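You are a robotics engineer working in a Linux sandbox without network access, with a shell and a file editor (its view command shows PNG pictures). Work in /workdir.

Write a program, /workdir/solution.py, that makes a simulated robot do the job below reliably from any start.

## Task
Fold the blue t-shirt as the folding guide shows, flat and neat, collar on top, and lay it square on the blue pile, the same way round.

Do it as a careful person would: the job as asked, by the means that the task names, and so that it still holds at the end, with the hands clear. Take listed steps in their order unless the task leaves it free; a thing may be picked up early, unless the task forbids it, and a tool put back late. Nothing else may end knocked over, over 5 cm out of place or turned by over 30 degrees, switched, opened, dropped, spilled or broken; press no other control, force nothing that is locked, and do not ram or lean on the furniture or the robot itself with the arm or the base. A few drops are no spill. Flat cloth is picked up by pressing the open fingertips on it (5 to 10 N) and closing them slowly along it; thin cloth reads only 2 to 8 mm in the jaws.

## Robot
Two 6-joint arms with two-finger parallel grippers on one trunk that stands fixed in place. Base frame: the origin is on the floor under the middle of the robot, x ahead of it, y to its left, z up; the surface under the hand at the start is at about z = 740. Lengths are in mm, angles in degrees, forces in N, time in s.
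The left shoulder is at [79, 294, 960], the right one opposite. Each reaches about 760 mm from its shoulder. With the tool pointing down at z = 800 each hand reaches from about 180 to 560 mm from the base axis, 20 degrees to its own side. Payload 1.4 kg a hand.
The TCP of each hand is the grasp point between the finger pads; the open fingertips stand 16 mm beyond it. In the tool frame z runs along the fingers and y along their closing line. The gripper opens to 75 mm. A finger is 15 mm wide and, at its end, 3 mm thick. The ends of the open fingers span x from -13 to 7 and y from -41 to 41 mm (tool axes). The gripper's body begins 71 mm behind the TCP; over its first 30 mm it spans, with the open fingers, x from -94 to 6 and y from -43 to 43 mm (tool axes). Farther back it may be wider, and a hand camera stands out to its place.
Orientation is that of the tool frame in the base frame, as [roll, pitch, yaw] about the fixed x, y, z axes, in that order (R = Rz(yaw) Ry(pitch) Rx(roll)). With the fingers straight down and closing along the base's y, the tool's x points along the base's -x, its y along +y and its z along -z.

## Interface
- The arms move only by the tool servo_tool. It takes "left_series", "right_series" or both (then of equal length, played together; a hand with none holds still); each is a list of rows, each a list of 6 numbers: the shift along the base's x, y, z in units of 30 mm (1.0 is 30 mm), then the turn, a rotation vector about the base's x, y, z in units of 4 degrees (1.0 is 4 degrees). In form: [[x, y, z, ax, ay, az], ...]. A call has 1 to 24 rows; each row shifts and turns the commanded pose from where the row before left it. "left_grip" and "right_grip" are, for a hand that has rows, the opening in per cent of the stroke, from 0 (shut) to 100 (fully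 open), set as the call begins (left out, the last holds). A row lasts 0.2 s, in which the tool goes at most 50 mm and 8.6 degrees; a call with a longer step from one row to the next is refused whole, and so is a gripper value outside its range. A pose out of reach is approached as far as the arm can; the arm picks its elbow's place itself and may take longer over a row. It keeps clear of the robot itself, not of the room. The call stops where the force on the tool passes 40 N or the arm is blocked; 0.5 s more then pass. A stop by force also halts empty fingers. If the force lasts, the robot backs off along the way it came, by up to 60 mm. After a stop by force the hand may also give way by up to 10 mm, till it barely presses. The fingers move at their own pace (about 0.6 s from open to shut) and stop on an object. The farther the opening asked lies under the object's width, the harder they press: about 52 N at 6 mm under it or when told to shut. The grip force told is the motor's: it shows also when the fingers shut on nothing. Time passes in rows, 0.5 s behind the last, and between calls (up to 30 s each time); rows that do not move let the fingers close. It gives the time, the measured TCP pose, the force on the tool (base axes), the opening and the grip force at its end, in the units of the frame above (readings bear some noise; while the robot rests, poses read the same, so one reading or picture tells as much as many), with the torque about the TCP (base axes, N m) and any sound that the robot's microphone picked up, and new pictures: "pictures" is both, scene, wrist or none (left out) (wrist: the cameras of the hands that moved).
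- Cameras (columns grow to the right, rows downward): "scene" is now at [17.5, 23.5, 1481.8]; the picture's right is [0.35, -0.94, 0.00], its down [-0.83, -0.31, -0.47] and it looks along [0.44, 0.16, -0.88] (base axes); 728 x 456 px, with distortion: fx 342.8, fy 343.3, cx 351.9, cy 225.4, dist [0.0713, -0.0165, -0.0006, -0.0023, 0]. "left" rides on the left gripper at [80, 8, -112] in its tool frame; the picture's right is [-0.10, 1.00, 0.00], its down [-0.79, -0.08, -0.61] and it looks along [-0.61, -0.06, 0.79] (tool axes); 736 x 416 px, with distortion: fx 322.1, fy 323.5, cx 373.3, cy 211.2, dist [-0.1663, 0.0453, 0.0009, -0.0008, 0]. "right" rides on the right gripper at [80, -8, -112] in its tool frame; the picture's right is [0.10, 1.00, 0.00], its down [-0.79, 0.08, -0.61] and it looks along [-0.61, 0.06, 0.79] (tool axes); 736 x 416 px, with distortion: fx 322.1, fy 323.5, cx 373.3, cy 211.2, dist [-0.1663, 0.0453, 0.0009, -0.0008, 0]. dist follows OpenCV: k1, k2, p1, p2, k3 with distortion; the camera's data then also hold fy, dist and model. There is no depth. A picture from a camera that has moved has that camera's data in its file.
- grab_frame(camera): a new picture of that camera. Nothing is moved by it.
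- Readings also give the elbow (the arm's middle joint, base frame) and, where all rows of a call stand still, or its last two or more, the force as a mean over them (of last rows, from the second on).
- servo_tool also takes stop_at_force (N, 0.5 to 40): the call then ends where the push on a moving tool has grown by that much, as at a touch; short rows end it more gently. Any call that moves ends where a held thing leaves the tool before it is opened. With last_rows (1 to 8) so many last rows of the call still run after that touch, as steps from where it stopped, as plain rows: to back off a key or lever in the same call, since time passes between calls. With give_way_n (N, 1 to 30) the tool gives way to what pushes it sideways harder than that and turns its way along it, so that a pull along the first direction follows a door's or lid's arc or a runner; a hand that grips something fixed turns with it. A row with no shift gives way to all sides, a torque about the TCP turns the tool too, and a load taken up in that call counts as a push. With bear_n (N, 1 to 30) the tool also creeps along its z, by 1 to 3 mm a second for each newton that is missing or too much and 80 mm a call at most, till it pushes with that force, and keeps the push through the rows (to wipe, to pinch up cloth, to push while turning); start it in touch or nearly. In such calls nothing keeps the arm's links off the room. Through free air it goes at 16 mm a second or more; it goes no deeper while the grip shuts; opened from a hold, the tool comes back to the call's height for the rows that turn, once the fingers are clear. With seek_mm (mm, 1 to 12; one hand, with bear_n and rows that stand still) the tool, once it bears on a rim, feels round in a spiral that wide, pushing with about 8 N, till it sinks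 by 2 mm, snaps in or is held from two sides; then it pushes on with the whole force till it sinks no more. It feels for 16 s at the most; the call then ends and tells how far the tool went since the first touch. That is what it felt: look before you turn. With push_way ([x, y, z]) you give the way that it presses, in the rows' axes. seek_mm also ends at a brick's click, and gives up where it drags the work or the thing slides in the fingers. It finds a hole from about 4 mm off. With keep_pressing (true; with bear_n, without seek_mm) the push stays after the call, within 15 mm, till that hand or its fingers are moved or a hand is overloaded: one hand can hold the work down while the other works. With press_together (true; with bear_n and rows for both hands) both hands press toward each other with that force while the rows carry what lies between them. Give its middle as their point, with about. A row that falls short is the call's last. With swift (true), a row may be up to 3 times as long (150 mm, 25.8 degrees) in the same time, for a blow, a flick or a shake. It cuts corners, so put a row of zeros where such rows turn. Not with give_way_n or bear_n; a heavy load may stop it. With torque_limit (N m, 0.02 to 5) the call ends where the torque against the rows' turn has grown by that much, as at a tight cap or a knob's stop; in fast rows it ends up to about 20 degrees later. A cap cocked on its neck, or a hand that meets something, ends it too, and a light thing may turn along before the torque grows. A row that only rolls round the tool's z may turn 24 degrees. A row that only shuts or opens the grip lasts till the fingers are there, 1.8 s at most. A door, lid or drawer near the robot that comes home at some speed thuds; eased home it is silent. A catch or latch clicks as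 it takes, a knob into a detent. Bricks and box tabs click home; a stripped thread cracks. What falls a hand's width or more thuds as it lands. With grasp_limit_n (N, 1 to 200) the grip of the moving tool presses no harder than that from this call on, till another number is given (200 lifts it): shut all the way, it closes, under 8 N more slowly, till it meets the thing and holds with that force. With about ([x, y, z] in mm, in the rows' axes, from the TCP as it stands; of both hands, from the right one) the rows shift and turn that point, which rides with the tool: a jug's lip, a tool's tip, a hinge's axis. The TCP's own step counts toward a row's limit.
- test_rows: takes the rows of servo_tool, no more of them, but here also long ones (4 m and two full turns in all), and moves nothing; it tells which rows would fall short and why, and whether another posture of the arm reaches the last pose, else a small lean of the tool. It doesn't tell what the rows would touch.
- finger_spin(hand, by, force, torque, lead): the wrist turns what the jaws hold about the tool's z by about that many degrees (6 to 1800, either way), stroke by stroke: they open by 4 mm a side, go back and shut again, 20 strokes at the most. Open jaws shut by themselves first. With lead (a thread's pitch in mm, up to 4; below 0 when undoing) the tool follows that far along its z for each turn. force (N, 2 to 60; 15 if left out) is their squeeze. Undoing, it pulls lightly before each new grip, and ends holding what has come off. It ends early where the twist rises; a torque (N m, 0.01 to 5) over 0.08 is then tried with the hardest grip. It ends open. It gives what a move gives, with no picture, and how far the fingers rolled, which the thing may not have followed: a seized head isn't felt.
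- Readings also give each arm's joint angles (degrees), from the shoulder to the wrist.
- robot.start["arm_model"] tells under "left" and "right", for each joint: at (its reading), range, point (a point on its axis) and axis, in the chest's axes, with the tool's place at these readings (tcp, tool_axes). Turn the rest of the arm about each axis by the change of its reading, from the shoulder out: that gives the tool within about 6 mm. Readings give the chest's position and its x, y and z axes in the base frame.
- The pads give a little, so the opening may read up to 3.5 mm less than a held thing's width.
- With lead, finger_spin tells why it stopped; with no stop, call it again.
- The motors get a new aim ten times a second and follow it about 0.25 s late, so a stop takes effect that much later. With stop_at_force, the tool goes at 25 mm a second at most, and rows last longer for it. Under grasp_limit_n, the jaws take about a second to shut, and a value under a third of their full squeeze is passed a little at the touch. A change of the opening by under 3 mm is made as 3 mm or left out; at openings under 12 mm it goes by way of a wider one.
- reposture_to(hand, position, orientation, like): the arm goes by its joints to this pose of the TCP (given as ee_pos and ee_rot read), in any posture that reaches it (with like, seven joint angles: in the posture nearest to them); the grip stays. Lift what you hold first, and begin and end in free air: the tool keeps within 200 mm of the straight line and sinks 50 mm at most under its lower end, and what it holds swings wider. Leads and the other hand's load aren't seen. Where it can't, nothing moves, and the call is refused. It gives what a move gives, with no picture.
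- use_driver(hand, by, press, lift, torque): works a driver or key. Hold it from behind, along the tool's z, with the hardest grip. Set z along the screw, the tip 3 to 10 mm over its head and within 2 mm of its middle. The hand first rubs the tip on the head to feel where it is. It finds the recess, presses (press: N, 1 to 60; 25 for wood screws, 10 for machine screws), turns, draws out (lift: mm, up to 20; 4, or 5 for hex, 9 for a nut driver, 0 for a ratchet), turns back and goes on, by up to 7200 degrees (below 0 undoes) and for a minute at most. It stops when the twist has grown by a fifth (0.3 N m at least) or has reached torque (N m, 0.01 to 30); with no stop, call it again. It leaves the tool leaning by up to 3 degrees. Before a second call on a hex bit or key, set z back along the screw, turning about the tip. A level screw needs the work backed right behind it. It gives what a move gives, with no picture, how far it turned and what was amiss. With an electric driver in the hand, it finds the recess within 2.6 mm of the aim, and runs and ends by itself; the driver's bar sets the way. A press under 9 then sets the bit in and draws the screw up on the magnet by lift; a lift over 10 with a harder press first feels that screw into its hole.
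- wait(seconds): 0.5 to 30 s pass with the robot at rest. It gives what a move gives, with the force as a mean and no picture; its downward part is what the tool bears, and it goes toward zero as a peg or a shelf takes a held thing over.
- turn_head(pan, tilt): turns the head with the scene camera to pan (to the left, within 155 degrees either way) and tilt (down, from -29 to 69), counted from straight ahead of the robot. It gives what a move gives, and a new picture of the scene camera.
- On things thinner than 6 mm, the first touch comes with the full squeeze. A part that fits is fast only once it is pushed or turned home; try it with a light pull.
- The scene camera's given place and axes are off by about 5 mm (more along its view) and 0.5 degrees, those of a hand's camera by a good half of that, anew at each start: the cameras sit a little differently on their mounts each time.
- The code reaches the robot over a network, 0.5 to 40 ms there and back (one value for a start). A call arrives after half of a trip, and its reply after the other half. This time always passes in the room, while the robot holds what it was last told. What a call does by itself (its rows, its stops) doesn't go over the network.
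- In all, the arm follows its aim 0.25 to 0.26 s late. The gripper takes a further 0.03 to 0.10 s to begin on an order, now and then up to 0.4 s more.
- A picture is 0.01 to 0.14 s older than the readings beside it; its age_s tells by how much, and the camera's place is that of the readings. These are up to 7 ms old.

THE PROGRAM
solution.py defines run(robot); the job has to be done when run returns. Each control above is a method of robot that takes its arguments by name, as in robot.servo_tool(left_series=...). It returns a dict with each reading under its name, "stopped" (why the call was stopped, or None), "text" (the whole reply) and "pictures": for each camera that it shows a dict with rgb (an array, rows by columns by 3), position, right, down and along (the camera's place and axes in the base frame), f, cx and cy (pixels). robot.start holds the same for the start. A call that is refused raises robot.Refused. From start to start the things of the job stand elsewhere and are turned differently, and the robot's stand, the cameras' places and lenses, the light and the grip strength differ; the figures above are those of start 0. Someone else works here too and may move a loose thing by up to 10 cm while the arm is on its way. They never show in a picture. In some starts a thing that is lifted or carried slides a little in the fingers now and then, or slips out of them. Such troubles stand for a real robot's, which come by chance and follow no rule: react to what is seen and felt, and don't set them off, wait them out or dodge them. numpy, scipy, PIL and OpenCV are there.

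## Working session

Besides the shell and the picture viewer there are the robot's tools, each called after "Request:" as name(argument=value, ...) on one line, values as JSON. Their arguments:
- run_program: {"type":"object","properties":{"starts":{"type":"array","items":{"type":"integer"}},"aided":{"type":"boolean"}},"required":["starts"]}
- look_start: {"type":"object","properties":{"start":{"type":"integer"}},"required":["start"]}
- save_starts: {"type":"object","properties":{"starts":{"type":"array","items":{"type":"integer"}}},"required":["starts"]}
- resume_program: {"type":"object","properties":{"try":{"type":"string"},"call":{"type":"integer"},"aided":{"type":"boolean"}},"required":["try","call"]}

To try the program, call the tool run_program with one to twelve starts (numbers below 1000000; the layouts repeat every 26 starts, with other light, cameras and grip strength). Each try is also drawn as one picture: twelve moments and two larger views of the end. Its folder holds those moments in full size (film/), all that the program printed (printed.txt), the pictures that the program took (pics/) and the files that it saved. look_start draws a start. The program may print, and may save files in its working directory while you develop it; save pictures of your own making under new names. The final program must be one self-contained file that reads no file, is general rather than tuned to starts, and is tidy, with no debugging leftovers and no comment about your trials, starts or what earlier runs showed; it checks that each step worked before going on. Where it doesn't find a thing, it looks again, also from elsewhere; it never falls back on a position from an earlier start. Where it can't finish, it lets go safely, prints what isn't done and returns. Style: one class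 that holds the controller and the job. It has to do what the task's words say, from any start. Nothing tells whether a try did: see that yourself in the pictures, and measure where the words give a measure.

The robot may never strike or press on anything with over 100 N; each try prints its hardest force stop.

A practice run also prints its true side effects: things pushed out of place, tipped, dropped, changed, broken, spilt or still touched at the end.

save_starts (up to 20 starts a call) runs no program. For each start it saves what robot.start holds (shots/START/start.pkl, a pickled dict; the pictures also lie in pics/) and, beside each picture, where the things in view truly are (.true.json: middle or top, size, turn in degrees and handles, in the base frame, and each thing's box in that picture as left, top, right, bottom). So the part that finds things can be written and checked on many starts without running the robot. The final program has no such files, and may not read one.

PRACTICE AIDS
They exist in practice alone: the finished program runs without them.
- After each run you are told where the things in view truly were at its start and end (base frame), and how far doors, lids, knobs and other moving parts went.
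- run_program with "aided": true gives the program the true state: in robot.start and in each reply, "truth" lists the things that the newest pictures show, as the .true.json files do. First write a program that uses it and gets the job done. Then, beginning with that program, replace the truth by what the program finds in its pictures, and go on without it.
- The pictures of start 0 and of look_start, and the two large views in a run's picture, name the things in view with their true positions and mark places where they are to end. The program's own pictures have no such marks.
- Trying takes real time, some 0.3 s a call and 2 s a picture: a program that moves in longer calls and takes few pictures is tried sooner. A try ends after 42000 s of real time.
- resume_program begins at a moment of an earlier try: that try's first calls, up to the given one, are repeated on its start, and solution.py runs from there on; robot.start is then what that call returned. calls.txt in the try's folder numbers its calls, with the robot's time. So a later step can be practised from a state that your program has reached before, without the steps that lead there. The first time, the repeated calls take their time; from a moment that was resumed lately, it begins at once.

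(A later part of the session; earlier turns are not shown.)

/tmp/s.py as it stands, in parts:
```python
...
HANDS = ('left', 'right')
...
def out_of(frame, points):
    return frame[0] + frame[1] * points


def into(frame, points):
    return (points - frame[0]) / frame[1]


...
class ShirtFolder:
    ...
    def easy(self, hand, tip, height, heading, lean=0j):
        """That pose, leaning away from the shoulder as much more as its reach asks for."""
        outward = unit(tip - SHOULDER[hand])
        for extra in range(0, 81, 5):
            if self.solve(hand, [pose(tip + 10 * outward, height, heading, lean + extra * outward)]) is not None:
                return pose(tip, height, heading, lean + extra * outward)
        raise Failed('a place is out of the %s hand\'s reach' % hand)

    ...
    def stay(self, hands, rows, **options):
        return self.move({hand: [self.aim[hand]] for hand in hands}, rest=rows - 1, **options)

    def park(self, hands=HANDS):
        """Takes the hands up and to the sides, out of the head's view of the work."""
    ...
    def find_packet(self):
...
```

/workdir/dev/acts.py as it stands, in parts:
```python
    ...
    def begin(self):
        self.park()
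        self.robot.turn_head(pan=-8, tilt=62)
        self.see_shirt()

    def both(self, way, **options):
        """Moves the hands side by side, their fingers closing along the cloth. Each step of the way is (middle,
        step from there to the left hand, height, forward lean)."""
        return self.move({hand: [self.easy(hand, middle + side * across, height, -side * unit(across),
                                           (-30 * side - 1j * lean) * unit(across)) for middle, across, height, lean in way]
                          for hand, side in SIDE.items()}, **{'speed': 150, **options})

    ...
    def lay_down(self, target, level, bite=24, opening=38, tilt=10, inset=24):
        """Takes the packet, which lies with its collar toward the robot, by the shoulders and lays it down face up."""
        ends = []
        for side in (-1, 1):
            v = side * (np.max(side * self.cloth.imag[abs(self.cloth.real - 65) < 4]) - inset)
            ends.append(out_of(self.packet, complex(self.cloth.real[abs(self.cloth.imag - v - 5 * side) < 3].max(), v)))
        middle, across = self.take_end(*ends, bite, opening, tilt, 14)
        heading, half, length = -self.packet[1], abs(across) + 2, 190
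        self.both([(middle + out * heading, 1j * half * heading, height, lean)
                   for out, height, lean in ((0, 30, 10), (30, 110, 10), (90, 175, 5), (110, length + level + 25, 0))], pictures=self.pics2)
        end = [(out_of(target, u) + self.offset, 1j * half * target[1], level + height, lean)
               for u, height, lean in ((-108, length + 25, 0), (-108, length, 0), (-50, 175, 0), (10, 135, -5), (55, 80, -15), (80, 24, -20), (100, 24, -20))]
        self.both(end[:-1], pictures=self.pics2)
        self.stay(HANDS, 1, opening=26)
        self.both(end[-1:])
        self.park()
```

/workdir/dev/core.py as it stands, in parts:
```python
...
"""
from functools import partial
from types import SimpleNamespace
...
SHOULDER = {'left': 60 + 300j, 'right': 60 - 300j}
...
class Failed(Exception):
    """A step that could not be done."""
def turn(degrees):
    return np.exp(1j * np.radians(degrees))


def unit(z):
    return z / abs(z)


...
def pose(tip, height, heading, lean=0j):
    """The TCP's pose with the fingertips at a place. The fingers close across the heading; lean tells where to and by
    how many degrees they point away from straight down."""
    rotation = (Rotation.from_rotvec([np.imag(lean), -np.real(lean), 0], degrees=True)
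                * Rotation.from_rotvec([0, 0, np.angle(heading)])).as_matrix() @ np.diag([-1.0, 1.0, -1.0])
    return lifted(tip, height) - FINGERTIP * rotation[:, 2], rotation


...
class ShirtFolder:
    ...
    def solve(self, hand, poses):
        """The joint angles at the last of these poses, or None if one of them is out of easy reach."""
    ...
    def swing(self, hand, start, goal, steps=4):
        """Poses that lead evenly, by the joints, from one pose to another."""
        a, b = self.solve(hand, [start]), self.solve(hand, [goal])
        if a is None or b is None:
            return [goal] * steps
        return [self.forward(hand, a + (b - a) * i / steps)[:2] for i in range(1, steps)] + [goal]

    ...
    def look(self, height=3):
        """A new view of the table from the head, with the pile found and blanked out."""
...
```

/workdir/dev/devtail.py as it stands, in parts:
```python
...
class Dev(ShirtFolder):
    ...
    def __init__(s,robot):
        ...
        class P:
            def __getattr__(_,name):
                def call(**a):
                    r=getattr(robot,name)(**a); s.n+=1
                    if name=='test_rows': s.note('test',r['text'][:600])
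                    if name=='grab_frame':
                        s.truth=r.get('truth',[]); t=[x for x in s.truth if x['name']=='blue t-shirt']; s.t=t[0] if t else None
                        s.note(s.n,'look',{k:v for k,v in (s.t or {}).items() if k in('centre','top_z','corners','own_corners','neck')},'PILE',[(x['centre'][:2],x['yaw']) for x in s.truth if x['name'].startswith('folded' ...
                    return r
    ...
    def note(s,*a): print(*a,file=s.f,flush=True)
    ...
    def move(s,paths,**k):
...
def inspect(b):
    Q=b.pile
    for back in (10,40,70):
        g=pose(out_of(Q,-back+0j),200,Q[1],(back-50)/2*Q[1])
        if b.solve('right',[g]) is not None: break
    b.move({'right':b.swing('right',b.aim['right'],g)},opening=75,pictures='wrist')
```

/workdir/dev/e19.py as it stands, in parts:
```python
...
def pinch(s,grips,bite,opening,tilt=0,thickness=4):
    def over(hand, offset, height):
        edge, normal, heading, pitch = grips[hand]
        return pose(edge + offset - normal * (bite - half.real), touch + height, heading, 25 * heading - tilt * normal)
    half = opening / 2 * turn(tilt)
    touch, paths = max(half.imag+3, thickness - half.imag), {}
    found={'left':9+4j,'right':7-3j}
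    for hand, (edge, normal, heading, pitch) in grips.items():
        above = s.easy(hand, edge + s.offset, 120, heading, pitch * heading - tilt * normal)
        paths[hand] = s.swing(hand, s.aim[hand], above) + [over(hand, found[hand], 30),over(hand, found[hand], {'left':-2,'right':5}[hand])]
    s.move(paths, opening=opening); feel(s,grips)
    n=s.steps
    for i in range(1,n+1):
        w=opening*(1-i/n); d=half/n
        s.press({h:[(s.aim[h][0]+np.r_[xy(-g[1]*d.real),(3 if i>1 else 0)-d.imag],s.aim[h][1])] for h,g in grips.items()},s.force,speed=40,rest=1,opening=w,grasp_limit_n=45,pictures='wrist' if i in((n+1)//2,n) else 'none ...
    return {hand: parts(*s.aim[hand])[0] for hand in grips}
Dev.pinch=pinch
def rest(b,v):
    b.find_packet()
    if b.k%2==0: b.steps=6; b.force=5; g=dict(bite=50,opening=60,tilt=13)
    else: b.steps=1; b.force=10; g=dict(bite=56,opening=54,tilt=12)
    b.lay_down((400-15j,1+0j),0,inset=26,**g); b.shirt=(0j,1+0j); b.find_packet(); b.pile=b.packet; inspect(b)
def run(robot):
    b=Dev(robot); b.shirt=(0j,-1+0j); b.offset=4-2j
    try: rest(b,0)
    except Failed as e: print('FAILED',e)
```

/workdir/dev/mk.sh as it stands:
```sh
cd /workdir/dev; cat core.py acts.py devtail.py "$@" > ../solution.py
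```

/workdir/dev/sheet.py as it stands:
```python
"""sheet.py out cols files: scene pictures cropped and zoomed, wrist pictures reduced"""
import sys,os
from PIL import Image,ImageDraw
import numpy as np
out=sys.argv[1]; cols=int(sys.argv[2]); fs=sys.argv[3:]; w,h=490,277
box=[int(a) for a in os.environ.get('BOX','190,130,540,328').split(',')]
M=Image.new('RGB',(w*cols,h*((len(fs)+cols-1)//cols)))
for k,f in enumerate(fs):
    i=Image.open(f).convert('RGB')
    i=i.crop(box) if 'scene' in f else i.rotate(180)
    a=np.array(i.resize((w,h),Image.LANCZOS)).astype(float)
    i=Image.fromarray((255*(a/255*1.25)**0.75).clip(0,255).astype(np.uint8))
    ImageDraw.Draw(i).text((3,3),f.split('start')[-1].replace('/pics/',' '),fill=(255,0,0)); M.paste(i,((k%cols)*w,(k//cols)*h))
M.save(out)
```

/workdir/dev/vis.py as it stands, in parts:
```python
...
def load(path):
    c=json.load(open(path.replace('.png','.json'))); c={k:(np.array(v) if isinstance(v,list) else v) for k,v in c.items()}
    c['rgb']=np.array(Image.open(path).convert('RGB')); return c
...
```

View /tmp/b.png

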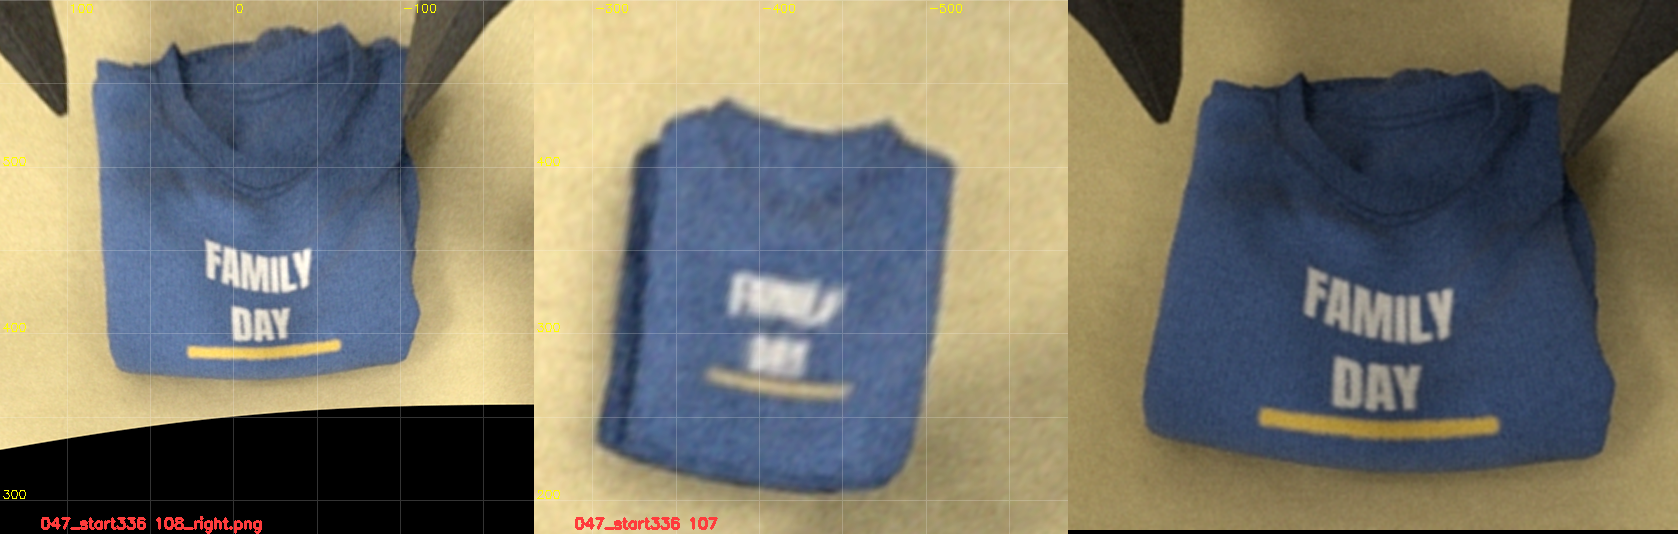

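View /workdir/runs/047_start336/film.png

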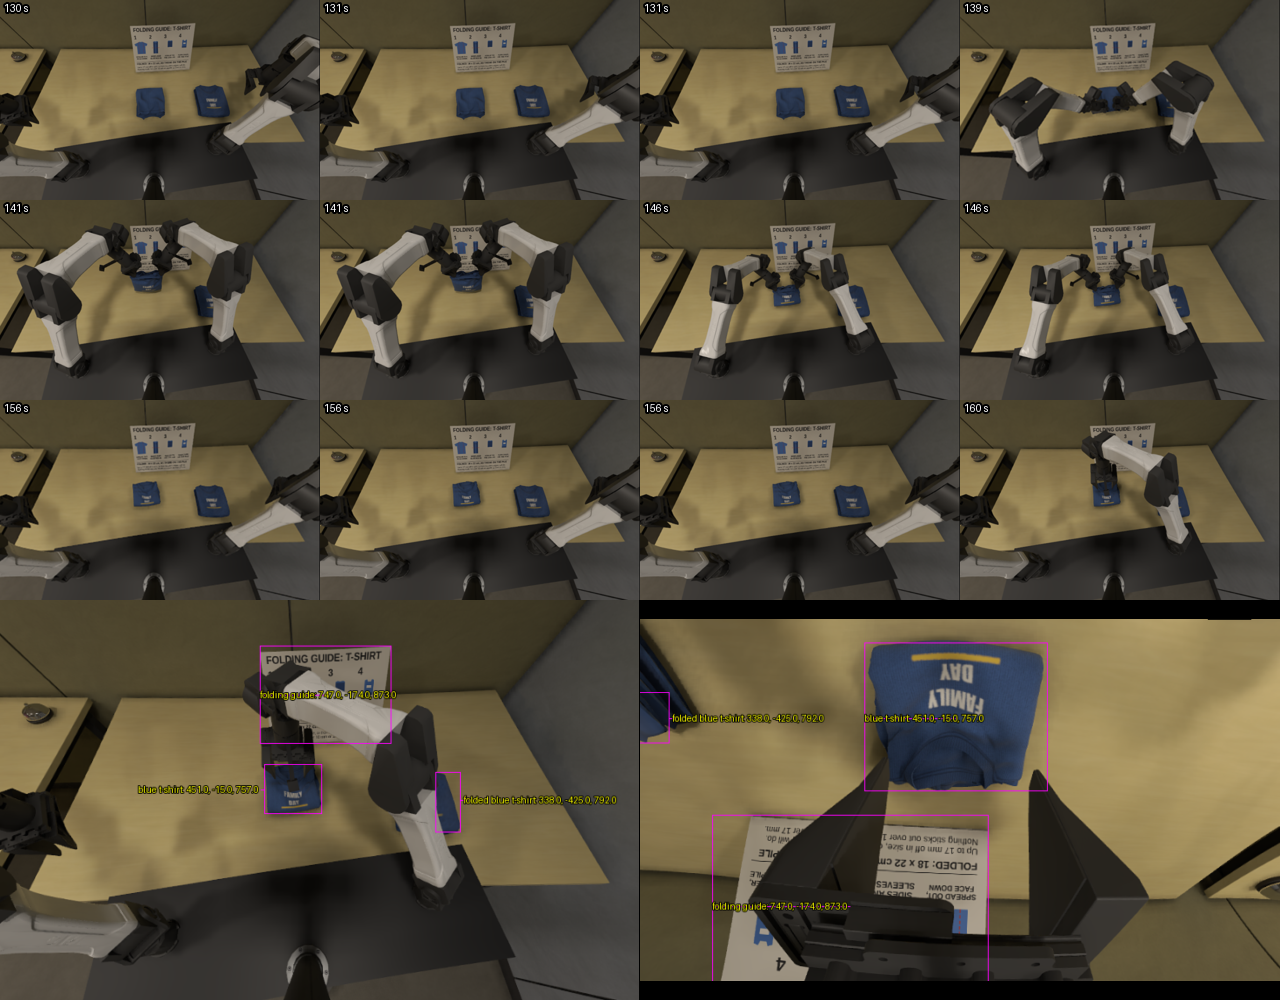

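```bash
cd /workdir; python3 - <<'E'
s=open('dev/acts.py').read()
a=s.index("        heading, half, length = -self.packet[1]")
s=s[:a]+'''        heading, half = -self.packet[1], abs(across) + 2
        length = into(self.packet, np.mean(ends)).real - bite - np.percentile(self.cloth.real, 1)
        self.note('length', length)
        self.both([(middle + out * heading, 1j * half * heading, height, lean)
                   for out, height, lean in ((0, 30, 10), (30, 100, 10), (80, 150, 5), (100, length + level + 35, 0))], pictures=self.pics2)
        end = [(out_of(target, -112 + out) + self.offset, 1j * half * target[1], level + height, lean)
               for out, height, lean in ((-12, length + 35, 0), (-10, length + 12, 0), (5, length - 8, 0), (0.35 * length, 0.83 * length, -5),
                                         (0.68 * length, 0.63 * length, -12), (0.9 * length, 0.37 * length, -20), (length, 26, -25), (length + 70, 24, -25))]
        self.both(end[:-1], pictures=self.pics2)
        self.stay(HANDS, 1, opening=32, pictures='wrist')
        self.both(end[-1:], speed=90, pictures='wrist')
        self.park()
'''
open('dev/acts.py','w').write(s)
s=open('dev/e19.py').read()
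s=s.replace("if b.k%2==0: b.steps=6; b.force=5; g=dict(bite=50,opening=60,tilt=13)","if b.k%2==1: b.steps=1; b.force=10; g=dict(bite=46,opening=42,tilt=14)")
open('dev/e19.py','w').write(s)
E
sh dev/mk.sh e19.py;  python3 dev/fake.py 24 /workdir/runs/038_start336/pics/093_scene.png
```

```text
time 22.8
```

Request:
resume_program(try="038_start336", call=70, aided=true)

```text
start 336: the program ran to its end; ended at 157 s after 12 calls; force stops 0; side effects: none; picture: runs/048_start336/film.png
truly, at the start (base frame, mm): blue t-shirt middle [454.0, -22.0, 742.0], its own corners (two of the hem, then the upper outer ends) [[218.0, -183.0, 742.0], [227.0, 150.0, 742.0], [573.0, 227.0, 742.0], [563.0, -277.0, 743.0]], the middle of its top edge [657.0, -27.0, 742.0], 100% lying open; folded blue t-shirt middle [338.0, -425.0, 792.0], turned -98.0 degrees; folded blue t-shirt middle [340.0, -433.0, 771.0], turned -97.0 degrees; folded blue t-shirt middle [346.0, -430.0, 750.0], turned -100.0 degrees; folding guide middle [756.0, -175.0, 873.0], turned -95.0 degrees
truly, at the end (base frame, mm): blue t-shirt middle [398.0, -17.0, 752.0], its own corners (two of the hem, then the upper outer ends) [[501.0, 25.0, 750.0], [517.0, -58.0, 756.0], [403.0, 50.0, 754.0], [426.0, -66.0, 750.0]], the middle of its top edge [496.0, -16.0, 750.0], 27% lying open; folded blue t-shirt middle [338.0, -425.0, 792.0], turned -98.0 degrees
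```

Request:
resume_program(try="038_start336", call=70, aided=true)

```text
start 336: the program ran to its end; ended at 157 s after 13 calls; force stops 0; side effects: none; picture: runs/049_start336/film.png
truly, at the start (base frame, mm): blue t-shirt middle [454.0, -22.0, 742.0], its own corners (two of the hem, then the upper outer ends) [[218.0, -183.0, 742.0], [227.0, 150.0, 742.0], [573.0, 227.0, 742.0], [563.0, -277.0, 743.0]], the middle of its top edge [657.0, -27.0, 742.0], 100% lying open; folded blue t-shirt middle [338.0, -425.0, 792.0], turned -98.0 degrees; folded blue t-shirt middle [340.0, -433.0, 771.0], turned -97.0 degrees; folded blue t-shirt middle [346.0, -430.0, 750.0], turned -100.0 degrees; folding guide middle [756.0, -175.0, 873.0], turned -95.0 degrees
truly, at the end (base frame, mm): blue t-shirt middle [394.0, -24.0, 752.0], its own corners (two of the hem, then the upper outer ends) [[496.0, 35.0, 755.0], [506.0, -64.0, 765.0], [389.0, 38.0, 754.0], [432.0, -63.0, 752.0]], the middle of its top edge [487.0, -34.0, 757.0], 28% lying open; folded blue t-shirt middle [338.0, -425.0, 792.0], turned -98.0 degrees; folded blue t-shirt middle [340.0, -433.0, 771.0], turned -97.0 degrees; folded blue t-shirt middle [346.0, -430.0, 750.0], turned -100.0 degrees
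```

```bash
cd /workdir; for r in 048 049; do grep -E "press|raw|short|stopped|FAIL|length|packet" runs/${r}_*/log.txt | cut -c1-130 | head -16; grep look runs/${r}_*/log.txt | tail -1 | cut -c1-330; done; f(){ P=runs/$1_start336/pics; echo $(ls $P/*left.png | tail -3) $(ls $P/*right.png | tail -2 | head -1) $(ls $P/*scene.png | tail -1) $(ls $P/*right.png | tail -1); }; python3 dev/sheet.py /tmp/b.png 3 $(f 048) $(f 049)
```

```text
packet (388-33j) 178.2 (217+187j)
5 press l t 138.9 [347.2  46.  757.8] off [-1.4 -0.7  8.5] F [-1.8, 1.4, 5.3] cop -3 w 7.2  real 103 
5 press r t 138.9 [342.1 -96.5 764. ] off [6.9 8.  7.8] F [-3.1, -1.3, 9.2] cop -4 w 7.2  real 103 
length 158.06644479034367
packet (404-15j) 1.7 (206+186j)
11 look {'centre': [398.0, -17.0, 752.0], 'corners': [[306.0, 71.0, 752.0], [317.0, -111.0, 760.0], [517.0, -113.0, 756.0], [501.0, 77.0, 752.0]], 'top_z': 775.0, 'own_corners': [[501.0, 25.0, 750.0], [517.0, -58.0, 756.0], [403.0, 50.0, 754.0], [426.0, -66.0, 750.0]], 'neck': [496.0, -16.0, 750.0]} PILE [([338.0, -425.0], -98.0
packet (388-33j) 178.2 (217+187j)
6 press l t 139.9 [344.4  40.1 753.7] off [ 6.3 -7.4  6.1] F [-1.5, 1.6, 5.0] cop 1 w 3.9  real 127 
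6 press r t 139.9 [331.7 -95.4 763.9] off [7.  8.2 6.9] F [-2.7, -1.7, 11.9] cop 2 w 5.4  real 127 
length 168.06644479034367
packet (397-16j) 6.1 (206+191j)
12 look {'centre': [394.0, -24.0, 752.0], 'corners': [[296.0, 62.0, 755.0], [313.0, -125.0, 745.0], [513.0, -105.0, 754.0], [497.0, 72.0, 742.0]], 'top_z': 790.0, 'own_corners': [[496.0, 35.0, 755.0], [506.0, -64.0, 765.0], [389.0, 38.0, 754.0], [432.0, -63.0, 752.0]], 'neck': [487.0, -34.0, 757.0]} PILE [([338.0, -425.0], -98.0
```

View /tmp/b.png

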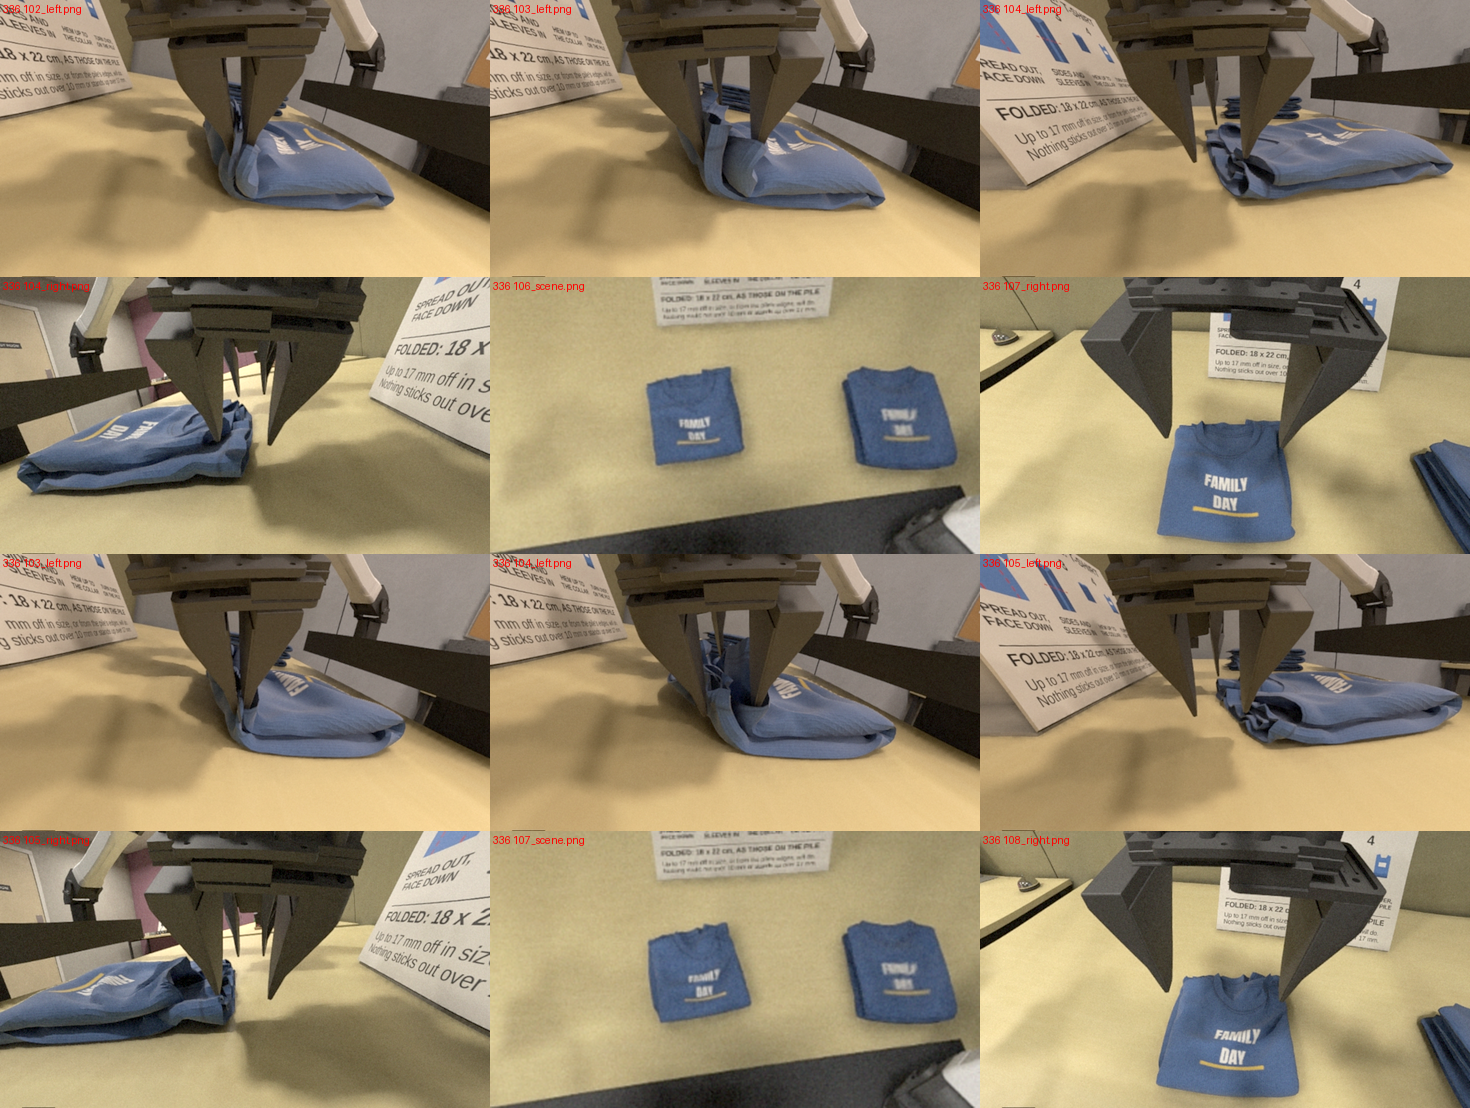

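```bash
cd /workdir; python3 - <<'E'
s=open('dev/e19.py').read()
s=s[:s.index('def rest')].replace("25 * heading","pitch * heading").replace("'right':5}","'right':6}")+'''
def rest(b,v):
    b.find_packet(); b.steps=1; b.force=10; bite=60; target=(400-15j,1+0j); level=0
    heading=-b.packet[1]; e=b.cloth.real[abs(b.cloth.imag)<5].max()
    p=b.pinch({'right':(out_of(b.packet,e),-heading,1j*heading,0)},bite,58,12,14)['right']
    length=e-bite-np.percentile(b.cloth.real,1)
    def lead(way,**o): b.move({'right':[b.easy('right',q,z,1j*d,l*d) for q,d,z,l in way]},**{'speed':150,**o})
    lead([(p+out*heading,heading,z,l) for out,z,l in ((0, 30, 10), (30, 100, 10), (80, 150, 5), (100, length + level + 35, 0))],pictures='both')
    end=[(out_of(target,-112+out),target[1],z,l) for out,z,l in ((-12, length + 35, 0), (-10, length + 12, 0), (5, length - 8, 0), (0.35 * length, 0.83 * length, -5),
                                         (0.68 * length, 0.63 * length, -12), (0.9 * length, 0.37 * length, -20), (length, 26, -25), (length + 70, 24, -25))]
    lead(end[:-1],pictures='both'); b.stay(['right'],1,opening=32); lead(end[-1:],speed=90); b.park()
    b.shirt=(0j,1+0j); b.find_packet(); b.pile=b.packet; inspect(b)
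def run(robot):
    b=Dev(robot); b.shirt=(0j,-1+0j); b.offset=4-2j
    try: rest(b,0)
    except Failed as e: print('FAILED',e)
'''
open('dev/e20.py','w').write(s)
E
sh dev/mk.sh e20.py;  python3 dev/fake.py 24 /workdir/runs/038_start336/pics/093_scene.png
```

```text
time 23.7
```

Request:
resume_program(try="038_start336", call=70, aided=true)

```text
start 336: the program ran to its end; ended at 157 s after 12 calls; force stops 0; side effects: none; picture: runs/050_start336/film.png
truly, at the start (base frame, mm): blue t-shirt middle [454.0, -22.0, 742.0], its own corners (two of the hem, then the upper outer ends) [[218.0, -183.0, 742.0], [227.0, 150.0, 742.0], [573.0, 227.0, 742.0], [563.0, -277.0, 743.0]], the middle of its top edge [657.0, -27.0, 742.0], 100% lying open; folded blue t-shirt middle [338.0, -425.0, 792.0], turned -98.0 degrees; folded blue t-shirt middle [340.0, -433.0, 771.0], turned -97.0 degrees; folded blue t-shirt middle [346.0, -430.0, 750.0], turned -100.0 degrees; folding guide middle [756.0, -175.0, 873.0], turned -95.0 degrees
truly, at the end (base frame, mm): blue t-shirt middle [369.0, -16.0, 760.0], its own corners (two of the hem, then the upper outer ends) [[423.0, -9.0, 775.0], [489.0, -43.0, 759.0], [378.0, 36.0, 779.0], [408.0, -52.0, 751.0]], the middle of its top edge [456.0, -14.0, 769.0], 23% lying open; folded blue t-shirt middle [338.0, -425.0, 792.0], turned -98.0 degrees; folded blue t-shirt middle [340.0, -433.0, 771.0], turned -97.0 degrees
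```

```bash
cd /workdir; for r in 050; do grep -E "press|raw|short|stopped|FAIL|length|packet" runs/${r}_*/log.txt | cut -c1-130 | head -16; grep look runs/${r}_*/log.txt | tail -1 | cut -c1-330; done; f(){ P=runs/$1_start336/pics; echo $(ls $P/*right.png | sed -n '1,2p;4p') $(ls $P/*scene.png | tail -3); }; python3 dev/sheet.py /tmp/b.png 3 $(f 050)
```

```text
packet (388-33j) 178.2 (217+187j)
5 press r t 139.6 [348.6 -38.2 764.5] off [ 1.6 -3.8  5.8] F [0.2, 1.9, 11.5] cop 8 w 3.9  real 111 
packet (377-8j) 8.6 (197+175j)
11 look {'centre': [369.0, -16.0, 760.0], 'corners': [[284.0, 68.0, 756.0], [300.0, -106.0, 756.0], [495.0, -88.0, 747.0], [478.0, 11.0, 761.0]], 'top_z': 805.0, 'own_corners': [[423.0, -9.0, 775.0], [489.0, -43.0, 759.0], [378.0, 36.0, 779.0], [408.0, -52.0, 751.0]], 'neck': [456.0, -14.0, 769.0]} PILE [([338.0, -425.0], -98.0)
```

View /tmp/b.png

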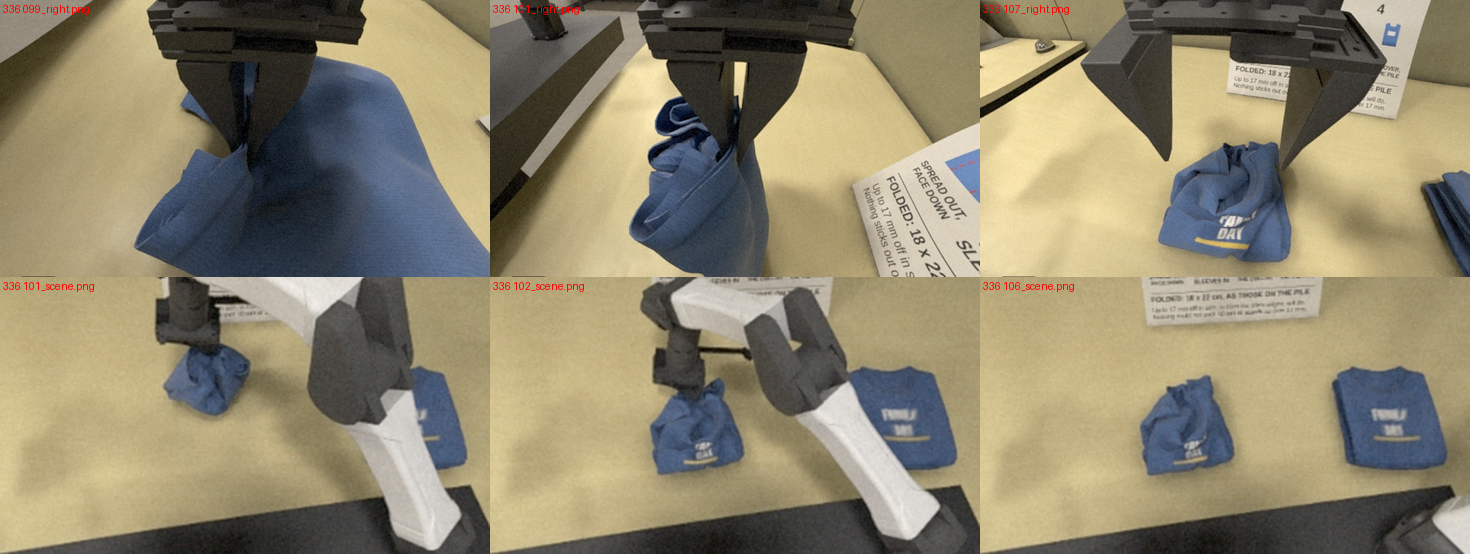

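```bash
cd /workdir; sed -i 's/^from functools import partial/from itertools import product/' dev/core.py; cat >> dev/acts.py <<'E'

    def plan_push(self, goal):
        """The right hand's poses for the one push on a side of the pile that brings it nearest to a goal."""
        def after(way, bend, length):
            return out_of(self.pile, way * length * turn(bend * length / 2)), self.pile[1] * turn(bend * length)

        def miss(push):
            normal, slant, bend, length = push
            origin, heading = after(-normal * turn(slant), bend, length)
            return abs(origin - goal[0]) + 100 * abs(heading - goal[1]) + 0.3 * abs(slant) + 30 * abs(bend)

        def beside(frame, gap, height):
            tip = out_of(frame, contact + gap * normal) + self.offset
            arm = tip - SHOULDER['right']
            return pose(tip, height, normal * frame[1], np.interp(abs(arm), [440, 540], [0, 14]) * unit(arm) - 5 * normal * frame[1])

        pushes = product((1, 1j, -1, -1j), range(-24, 25, 6), np.linspace(-0.2, 0.2, 9))
        for normal, slant, bend, length in sorted((min((push + (length,) for length in range(10, most, 5)), key=miss)
                                                   for push, most in product(pushes, (130, 420))), key=miss):
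            way, depth = -normal * turn(slant), abs(114 * normal.real + 94 * normal.imag)
            aside = 112 * bend - depth * np.tan(np.radians(-slant))     # where the line of the push meets that side
            contact = normal * complex(depth + 7, aside)
            frames = [after(way, bend, s) for s in np.linspace(0, length, 2 + length // 70)]
            path = ([beside(frames[0], 28, height) for height in (110, 12)] + [beside(frame, 0, 12) for frame in frames]
                    + [beside(frames[-1], 15, height) for height in (12, 120)])
            if abs(aside) < 160 - depth and min(p[0] + 44 * (normal * self.pile[1]).real for p, _ in path) > 240 and self.solve('right', path) is not None:
                self.note('push', normal, slant, round(bend, 2), length, round(aside))
                return path
        raise Failed('the pile is out of reach')

    def shift_pile(self, goal, slack):
        """Pushes the pile along the table to a goal."""
        for _ in range(6):
            self.note('pile', np.round(self.pile[0]), round(np.angle(self.pile[1], deg=True)))
            if abs(self.pile[0] - goal[0]) < slack and abs(np.angle(self.pile[1] / goal[1], deg=True)) < slack / 2:
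                return
            path = self.plan_push(goal)
            if self.move({'right': self.swing('right', self.aim['right'], path[0])}, opening=75):
                self.move({'right': path[1:]}, speed=110, pictures=self.pics)
            self.park(['right'])
            self.look()
        raise Failed('the pile cannot be pushed to its place')
E
sed -i "s/if x\['name'\].startswith('folded')\]\[:1\]/if x['name'].startswith('folded')]/" dev/devtail.py
cat > dev/e21.py <<'E'
def run(robot):
    b=Dev(robot); b.begin(); home=b.pile; b.pics='wrist'
    try:
        b.shift_pile((max(330,home[0].real-90)+1j*(home[0].imag+150),turn(12)),40); b.shift_pile(home,18)
    except Failed as e: print('FAILED',e)
E
cat > /tmp/t.py <<'E'
import sys,pickle,os,time,numpy as np
os.chdir('/tmp'); ns={}; exec(open('/workdir/solution.py').read(),ns); globals().update(ns)
class R: start=pickle.load(open('/workdir/shots/0/start.pkl','rb'))
b=Dev(R()); 
P=[(414,-334,-20),(438,-241,5),(481,-470,-1),(318,-203,5),(449,-331,25),(490,-410,22),(490,-494,-3),(400,-483,-29),(292,-367,-1),(482,-486,7),(306,-451,-3),(329,-523,-29),(303,-322,13),(465,-432,-35),(374,-425,25)]
def go(goal,slack):
    out=[]
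    for i in range(6):
        if abs(b.pile[0]-goal[0])<slack and abs(np.angle(b.pile[1]/goal[1],deg=True))<slack/2: break
        L=[]; b.note=lambda *a:L.append(a); b.plan_push(goal); _,n,sl,be,le,a=L[0]
        b.pile=out_of(b.pile,-n*turn(sl)*le*turn(be*le/2)),b.pile[1]*turn(be*le); out.append((n,sl,float(be),le,a,complex(np.round(b.pile[0])),round(np.angle(b.pile[1],deg=True))))
    return out
for x,y,a in P:
    t=time.time(); b.pile=home=(complex(x,y),turn(a)); print((x,y,a),go((355-160j,turn(8)),40),'|',go(home,20),round(time.time()-t,1))
E
sh dev/mk.sh e21.py; python3 /tmp/t.py | sed 's/-0-1j/R/g; s/1j, /L, /g; s/[() ]//g'
```

```text
414,-334,-20[R,24,0.15,185,59,357-158j,8]|[L,24,-0.15,185,25,414-334j,-20]0.3
438,-241,5[R,24,0.05,110,47,380-147j,10]|[L,24,-0.05,110,36,438-241j,5]0.3
481,-470,-1[R,12,0.05,335,26,370-154j,16]|[L,12,-0.05,335,14,481-470j,-1]0.4
318,-203,5[R,-24,0.05,55,-36,335-151j,8]|[L,-24,-0.05,55,-47,318-203j,5]0.3
449,-331,25[R,12,-0.1,195,9,360-158j,6]|[L,12,0.1,195,31,449-331j,25]0.3
490,-410,22[R,-24,-0.2,105,-64,513-307j,1,R,24,0.05,205,47,410-130j,11,L,-24,-0.05,45,-47,399-174j,9,R,24,0.0,35,42,380-145j,9]|[L,6,0.05,285,15,487-409j,23]2.1
490,-494,-3[R,-12,0.2,360,2,361-158j,69,R,0,0.0,10,0,352-154j,69,1,0,0.0,10,0,348-164j,69,-1,0,0.0,10,0,352-154j,69,1,0,0.0,10,0,348-164j,69,-1,0,0.0,10,0,352-154j,69]|[1,18,0.05,360,43,389-512j,87,-1,-6,-0.2,90,-34,417-427j,69,1,24,-0.2,75,28,411-502j,54,-1,-6,-0.2,90,-34,481-445j,36,-1,0,0.0,10,0,489-439j,36,-1,0,0.0,10,0,497-433j,36]4.7
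400,-483,-29[R,18,0.1,330,42,368-155j,4]|[L,18,-0.1,330,19,400-483j,-29]0.3
292,-367,-1[R,-24,0.05,215,-36,364-164j,10]|[L,-24,-0.05,215,-47,292-367j,-1]0.3
482,-486,7[R,-24,-0.05,210,-47,562-292j,-4,R,24,0.1,225,53,443-100j,19,L,-24,-0.15,75,-59,429-174j,8,R,24,0.0,50,42,403-132j,8,L,-24,0.0,40,-42,392-170j,8]|[L,6,0.0,330,10,470-490j,8]2.8
306,-451,-3[R,-12,0.05,295,-14,345-159j,12]|[L,-12,-0.05,295,-26,306-451j,-3]0.4
329,-523,-29[R,6,0.1,365,21,359-159j,7]|[L,6,-0.1,365,-1,329-523j,-29]0.4
303,-322,13[R,-24,-0.05,170,-47,348-158j,4]|[L,-24,0.05,170,-36,303-322j,13]0.3
465,-432,-35[R,24,0.2,295,64,371-152j,24]|[L,24,-0.2,295,19,465-432j,-35]0.3
374,-425,25[R,-12,-0.05,270,-26,345-157j,12]|[L,-12,0.05,270,-14,374-425j,25]0.3
```

```bash
cd /workdir; python3 - <<'E'
s=open('dev/acts.py').read()
s=s.replace("np.interp(abs(arm), [440, 540], [0, 14])","np.interp(abs(arm) + 0.4 * height, [470, 600], [0, 28])")
open('dev/acts.py','w').write(s)
E
sh dev/mk.sh e21.py; python3 /tmp/t.py | sed 's/-0-1j/R/g; s/1j, /L, /g; s/[() ]//g' | grep -E "^4[89]"
```

```text
481,-470,-1[R,24,0.0,335,42,350-162j,-1]|[L,24,0.0,335,42,481-470j,-1]0.4
490,-410,22[R,12,-0.05,280,14,363-161j,8]|[L,12,0.05,280,26,490-410j,22]0.3
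490,-494,-3[R,18,0.05,355,36,346-169j,15]|[L,18,-0.05,355,25,490-494j,-3]0.3
482,-486,7[R,12,0.0,350,20,368-155j,7]|[L,12,0.0,350,20,482-486j,7]0.3
```

Request:
run_program(starts=[6,22,19], aided=true)

```text
start 6: the program ran to its end; ended at 94 s after 35 calls; force stops 0; side effects: none; picture: runs/051_start6/film.png
truly, at the start (base frame, mm): blue t-shirt middle [492.0, -24.0, 742.0], its own corners (two of the hem, then the upper outer ends) [[278.0, -213.0, 742.0], [245.0, 119.0, 742.0], [582.0, 238.0, 743.0], [631.0, -264.0, 743.0]], the middle of its top edge [694.0, -4.0, 742.0], 100% lying open; folded blue t-shirt middle [490.0, -494.0, 792.0], turned -93.0 degrees; folded blue t-shirt middle [493.0, -503.0, 771.0], turned -92.0 degrees; folded blue t-shirt middle [499.0, -499.0, 750.0], turned -94.0 degrees
truly, at the end (base frame, mm): blue t-shirt middle [492.0, -24.0, 742.0], its own corners (two of the hem, then the upper outer ends) [[278.0, -213.0, 742.0], [245.0, 119.0, 742.0], [582.0, 238.0, 743.0], [631.0, -264.0, 743.0]], the middle of its top edge [694.0, -4.0, 742.0], 100% lying open; folded blue t-shirt middle [451.0, -497.0, 792.0], turned -97.0 degrees; folded blue t-shirt middle [456.0, -505.0, 771.0], turned -95.0 degrees; folded blue t-shirt middle [461.0, -505.0, 750.0], turned -95.0 degrees
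FAILED the pile cannot be pushed to its place

start 22: the program ran to its end; ended at 88 s after 35 calls; force stops 0; side effects: none; picture: runs/051_start22/film.png
truly, at the start (base frame, mm): blue t-shirt middle [492.0, -5.0, 742.0], its own corners (two of the hem, then the upper outer ends) [[291.0, -208.0, 742.0], [235.0, 120.0, 742.0], [562.0, 263.0, 743.0], [647.0, -234.0, 743.0]], the middle of its top edge [691.0, 30.0, 742.0], 100% lying open; folded blue t-shirt middle [465.0, -432.0, 792.0], turned -125.0 degrees; folded blue t-shirt middle [462.0, -436.0, 771.0], turned -124.0 degrees; folded blue t-shirt middle [470.0, -435.0, 750.0], turned -127.0 degrees
truly, at the end (base frame, mm): blue t-shirt middle [491.0, -6.0, 742.0], its own corners (two of the hem, then the upper outer ends) [[296.0, -207.0, 742.0], [234.0, 113.0, 742.0], [559.0, 262.0, 743.0], [647.0, -234.0, 743.0]], the middle of its top edge [691.0, 30.0, 742.0], 100% lying open; folded blue t-shirt middle [442.0, -409.0, 792.0], turned -129.0 degrees; folded blue t-shirt middle [442.0, -411.0, 771.0], turned -127.0 degrees; folded blue t-shirt middle [441.0, -411.0, 750.0], turned -129.0 degrees
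FAILED the pile cannot be pushed to its place

start 19: the program ran to its end; ended at 27 s after 11 calls; force stops 0; side effects: none; picture: runs/051_start19/film.png
truly, at the start (base frame, mm): blue t-shirt middle [444.0, -82.0, 742.0], its own corners (two of the hem, then the upper outer ends) [[209.0, -244.0, 742.0], [215.0, 89.0, 742.0], [563.0, 168.0, 743.0], [553.0, -337.0, 743.0]], the middle of its top edge [646.0, -86.0, 742.0], 100% lying open; folded blue t-shirt middle [329.0, -523.0, 792.0], turned -119.0 degrees; folded blue t-shirt middle [327.0, -528.0, 771.0], turned -118.0 degrees; folded blue t-shirt middle [334.0, -524.0, 750.0], turned -121.0 degrees
truly, at the end (base frame, mm): blue t-shirt middle [444.0, -82.0, 742.0], its own corners (two of the hem, then the upper outer ends) [[209.0, -244.0, 742.0], [215.0, 89.0, 742.0], [563.0, 168.0, 743.0], [553.0, -337.0, 743.0]], the middle of its top edge [646.0, -86.0, 742.0], 100% lying open; folded blue t-shirt middle [318.0, -512.0, 792.0], turned -117.0 degrees; folded blue t-shirt middle [319.0, -516.0, 771.0], turned -115.0 degrees; folded blue t-shirt middle [327.0, -519.0, 750.0], turned -114.0 degrees
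```

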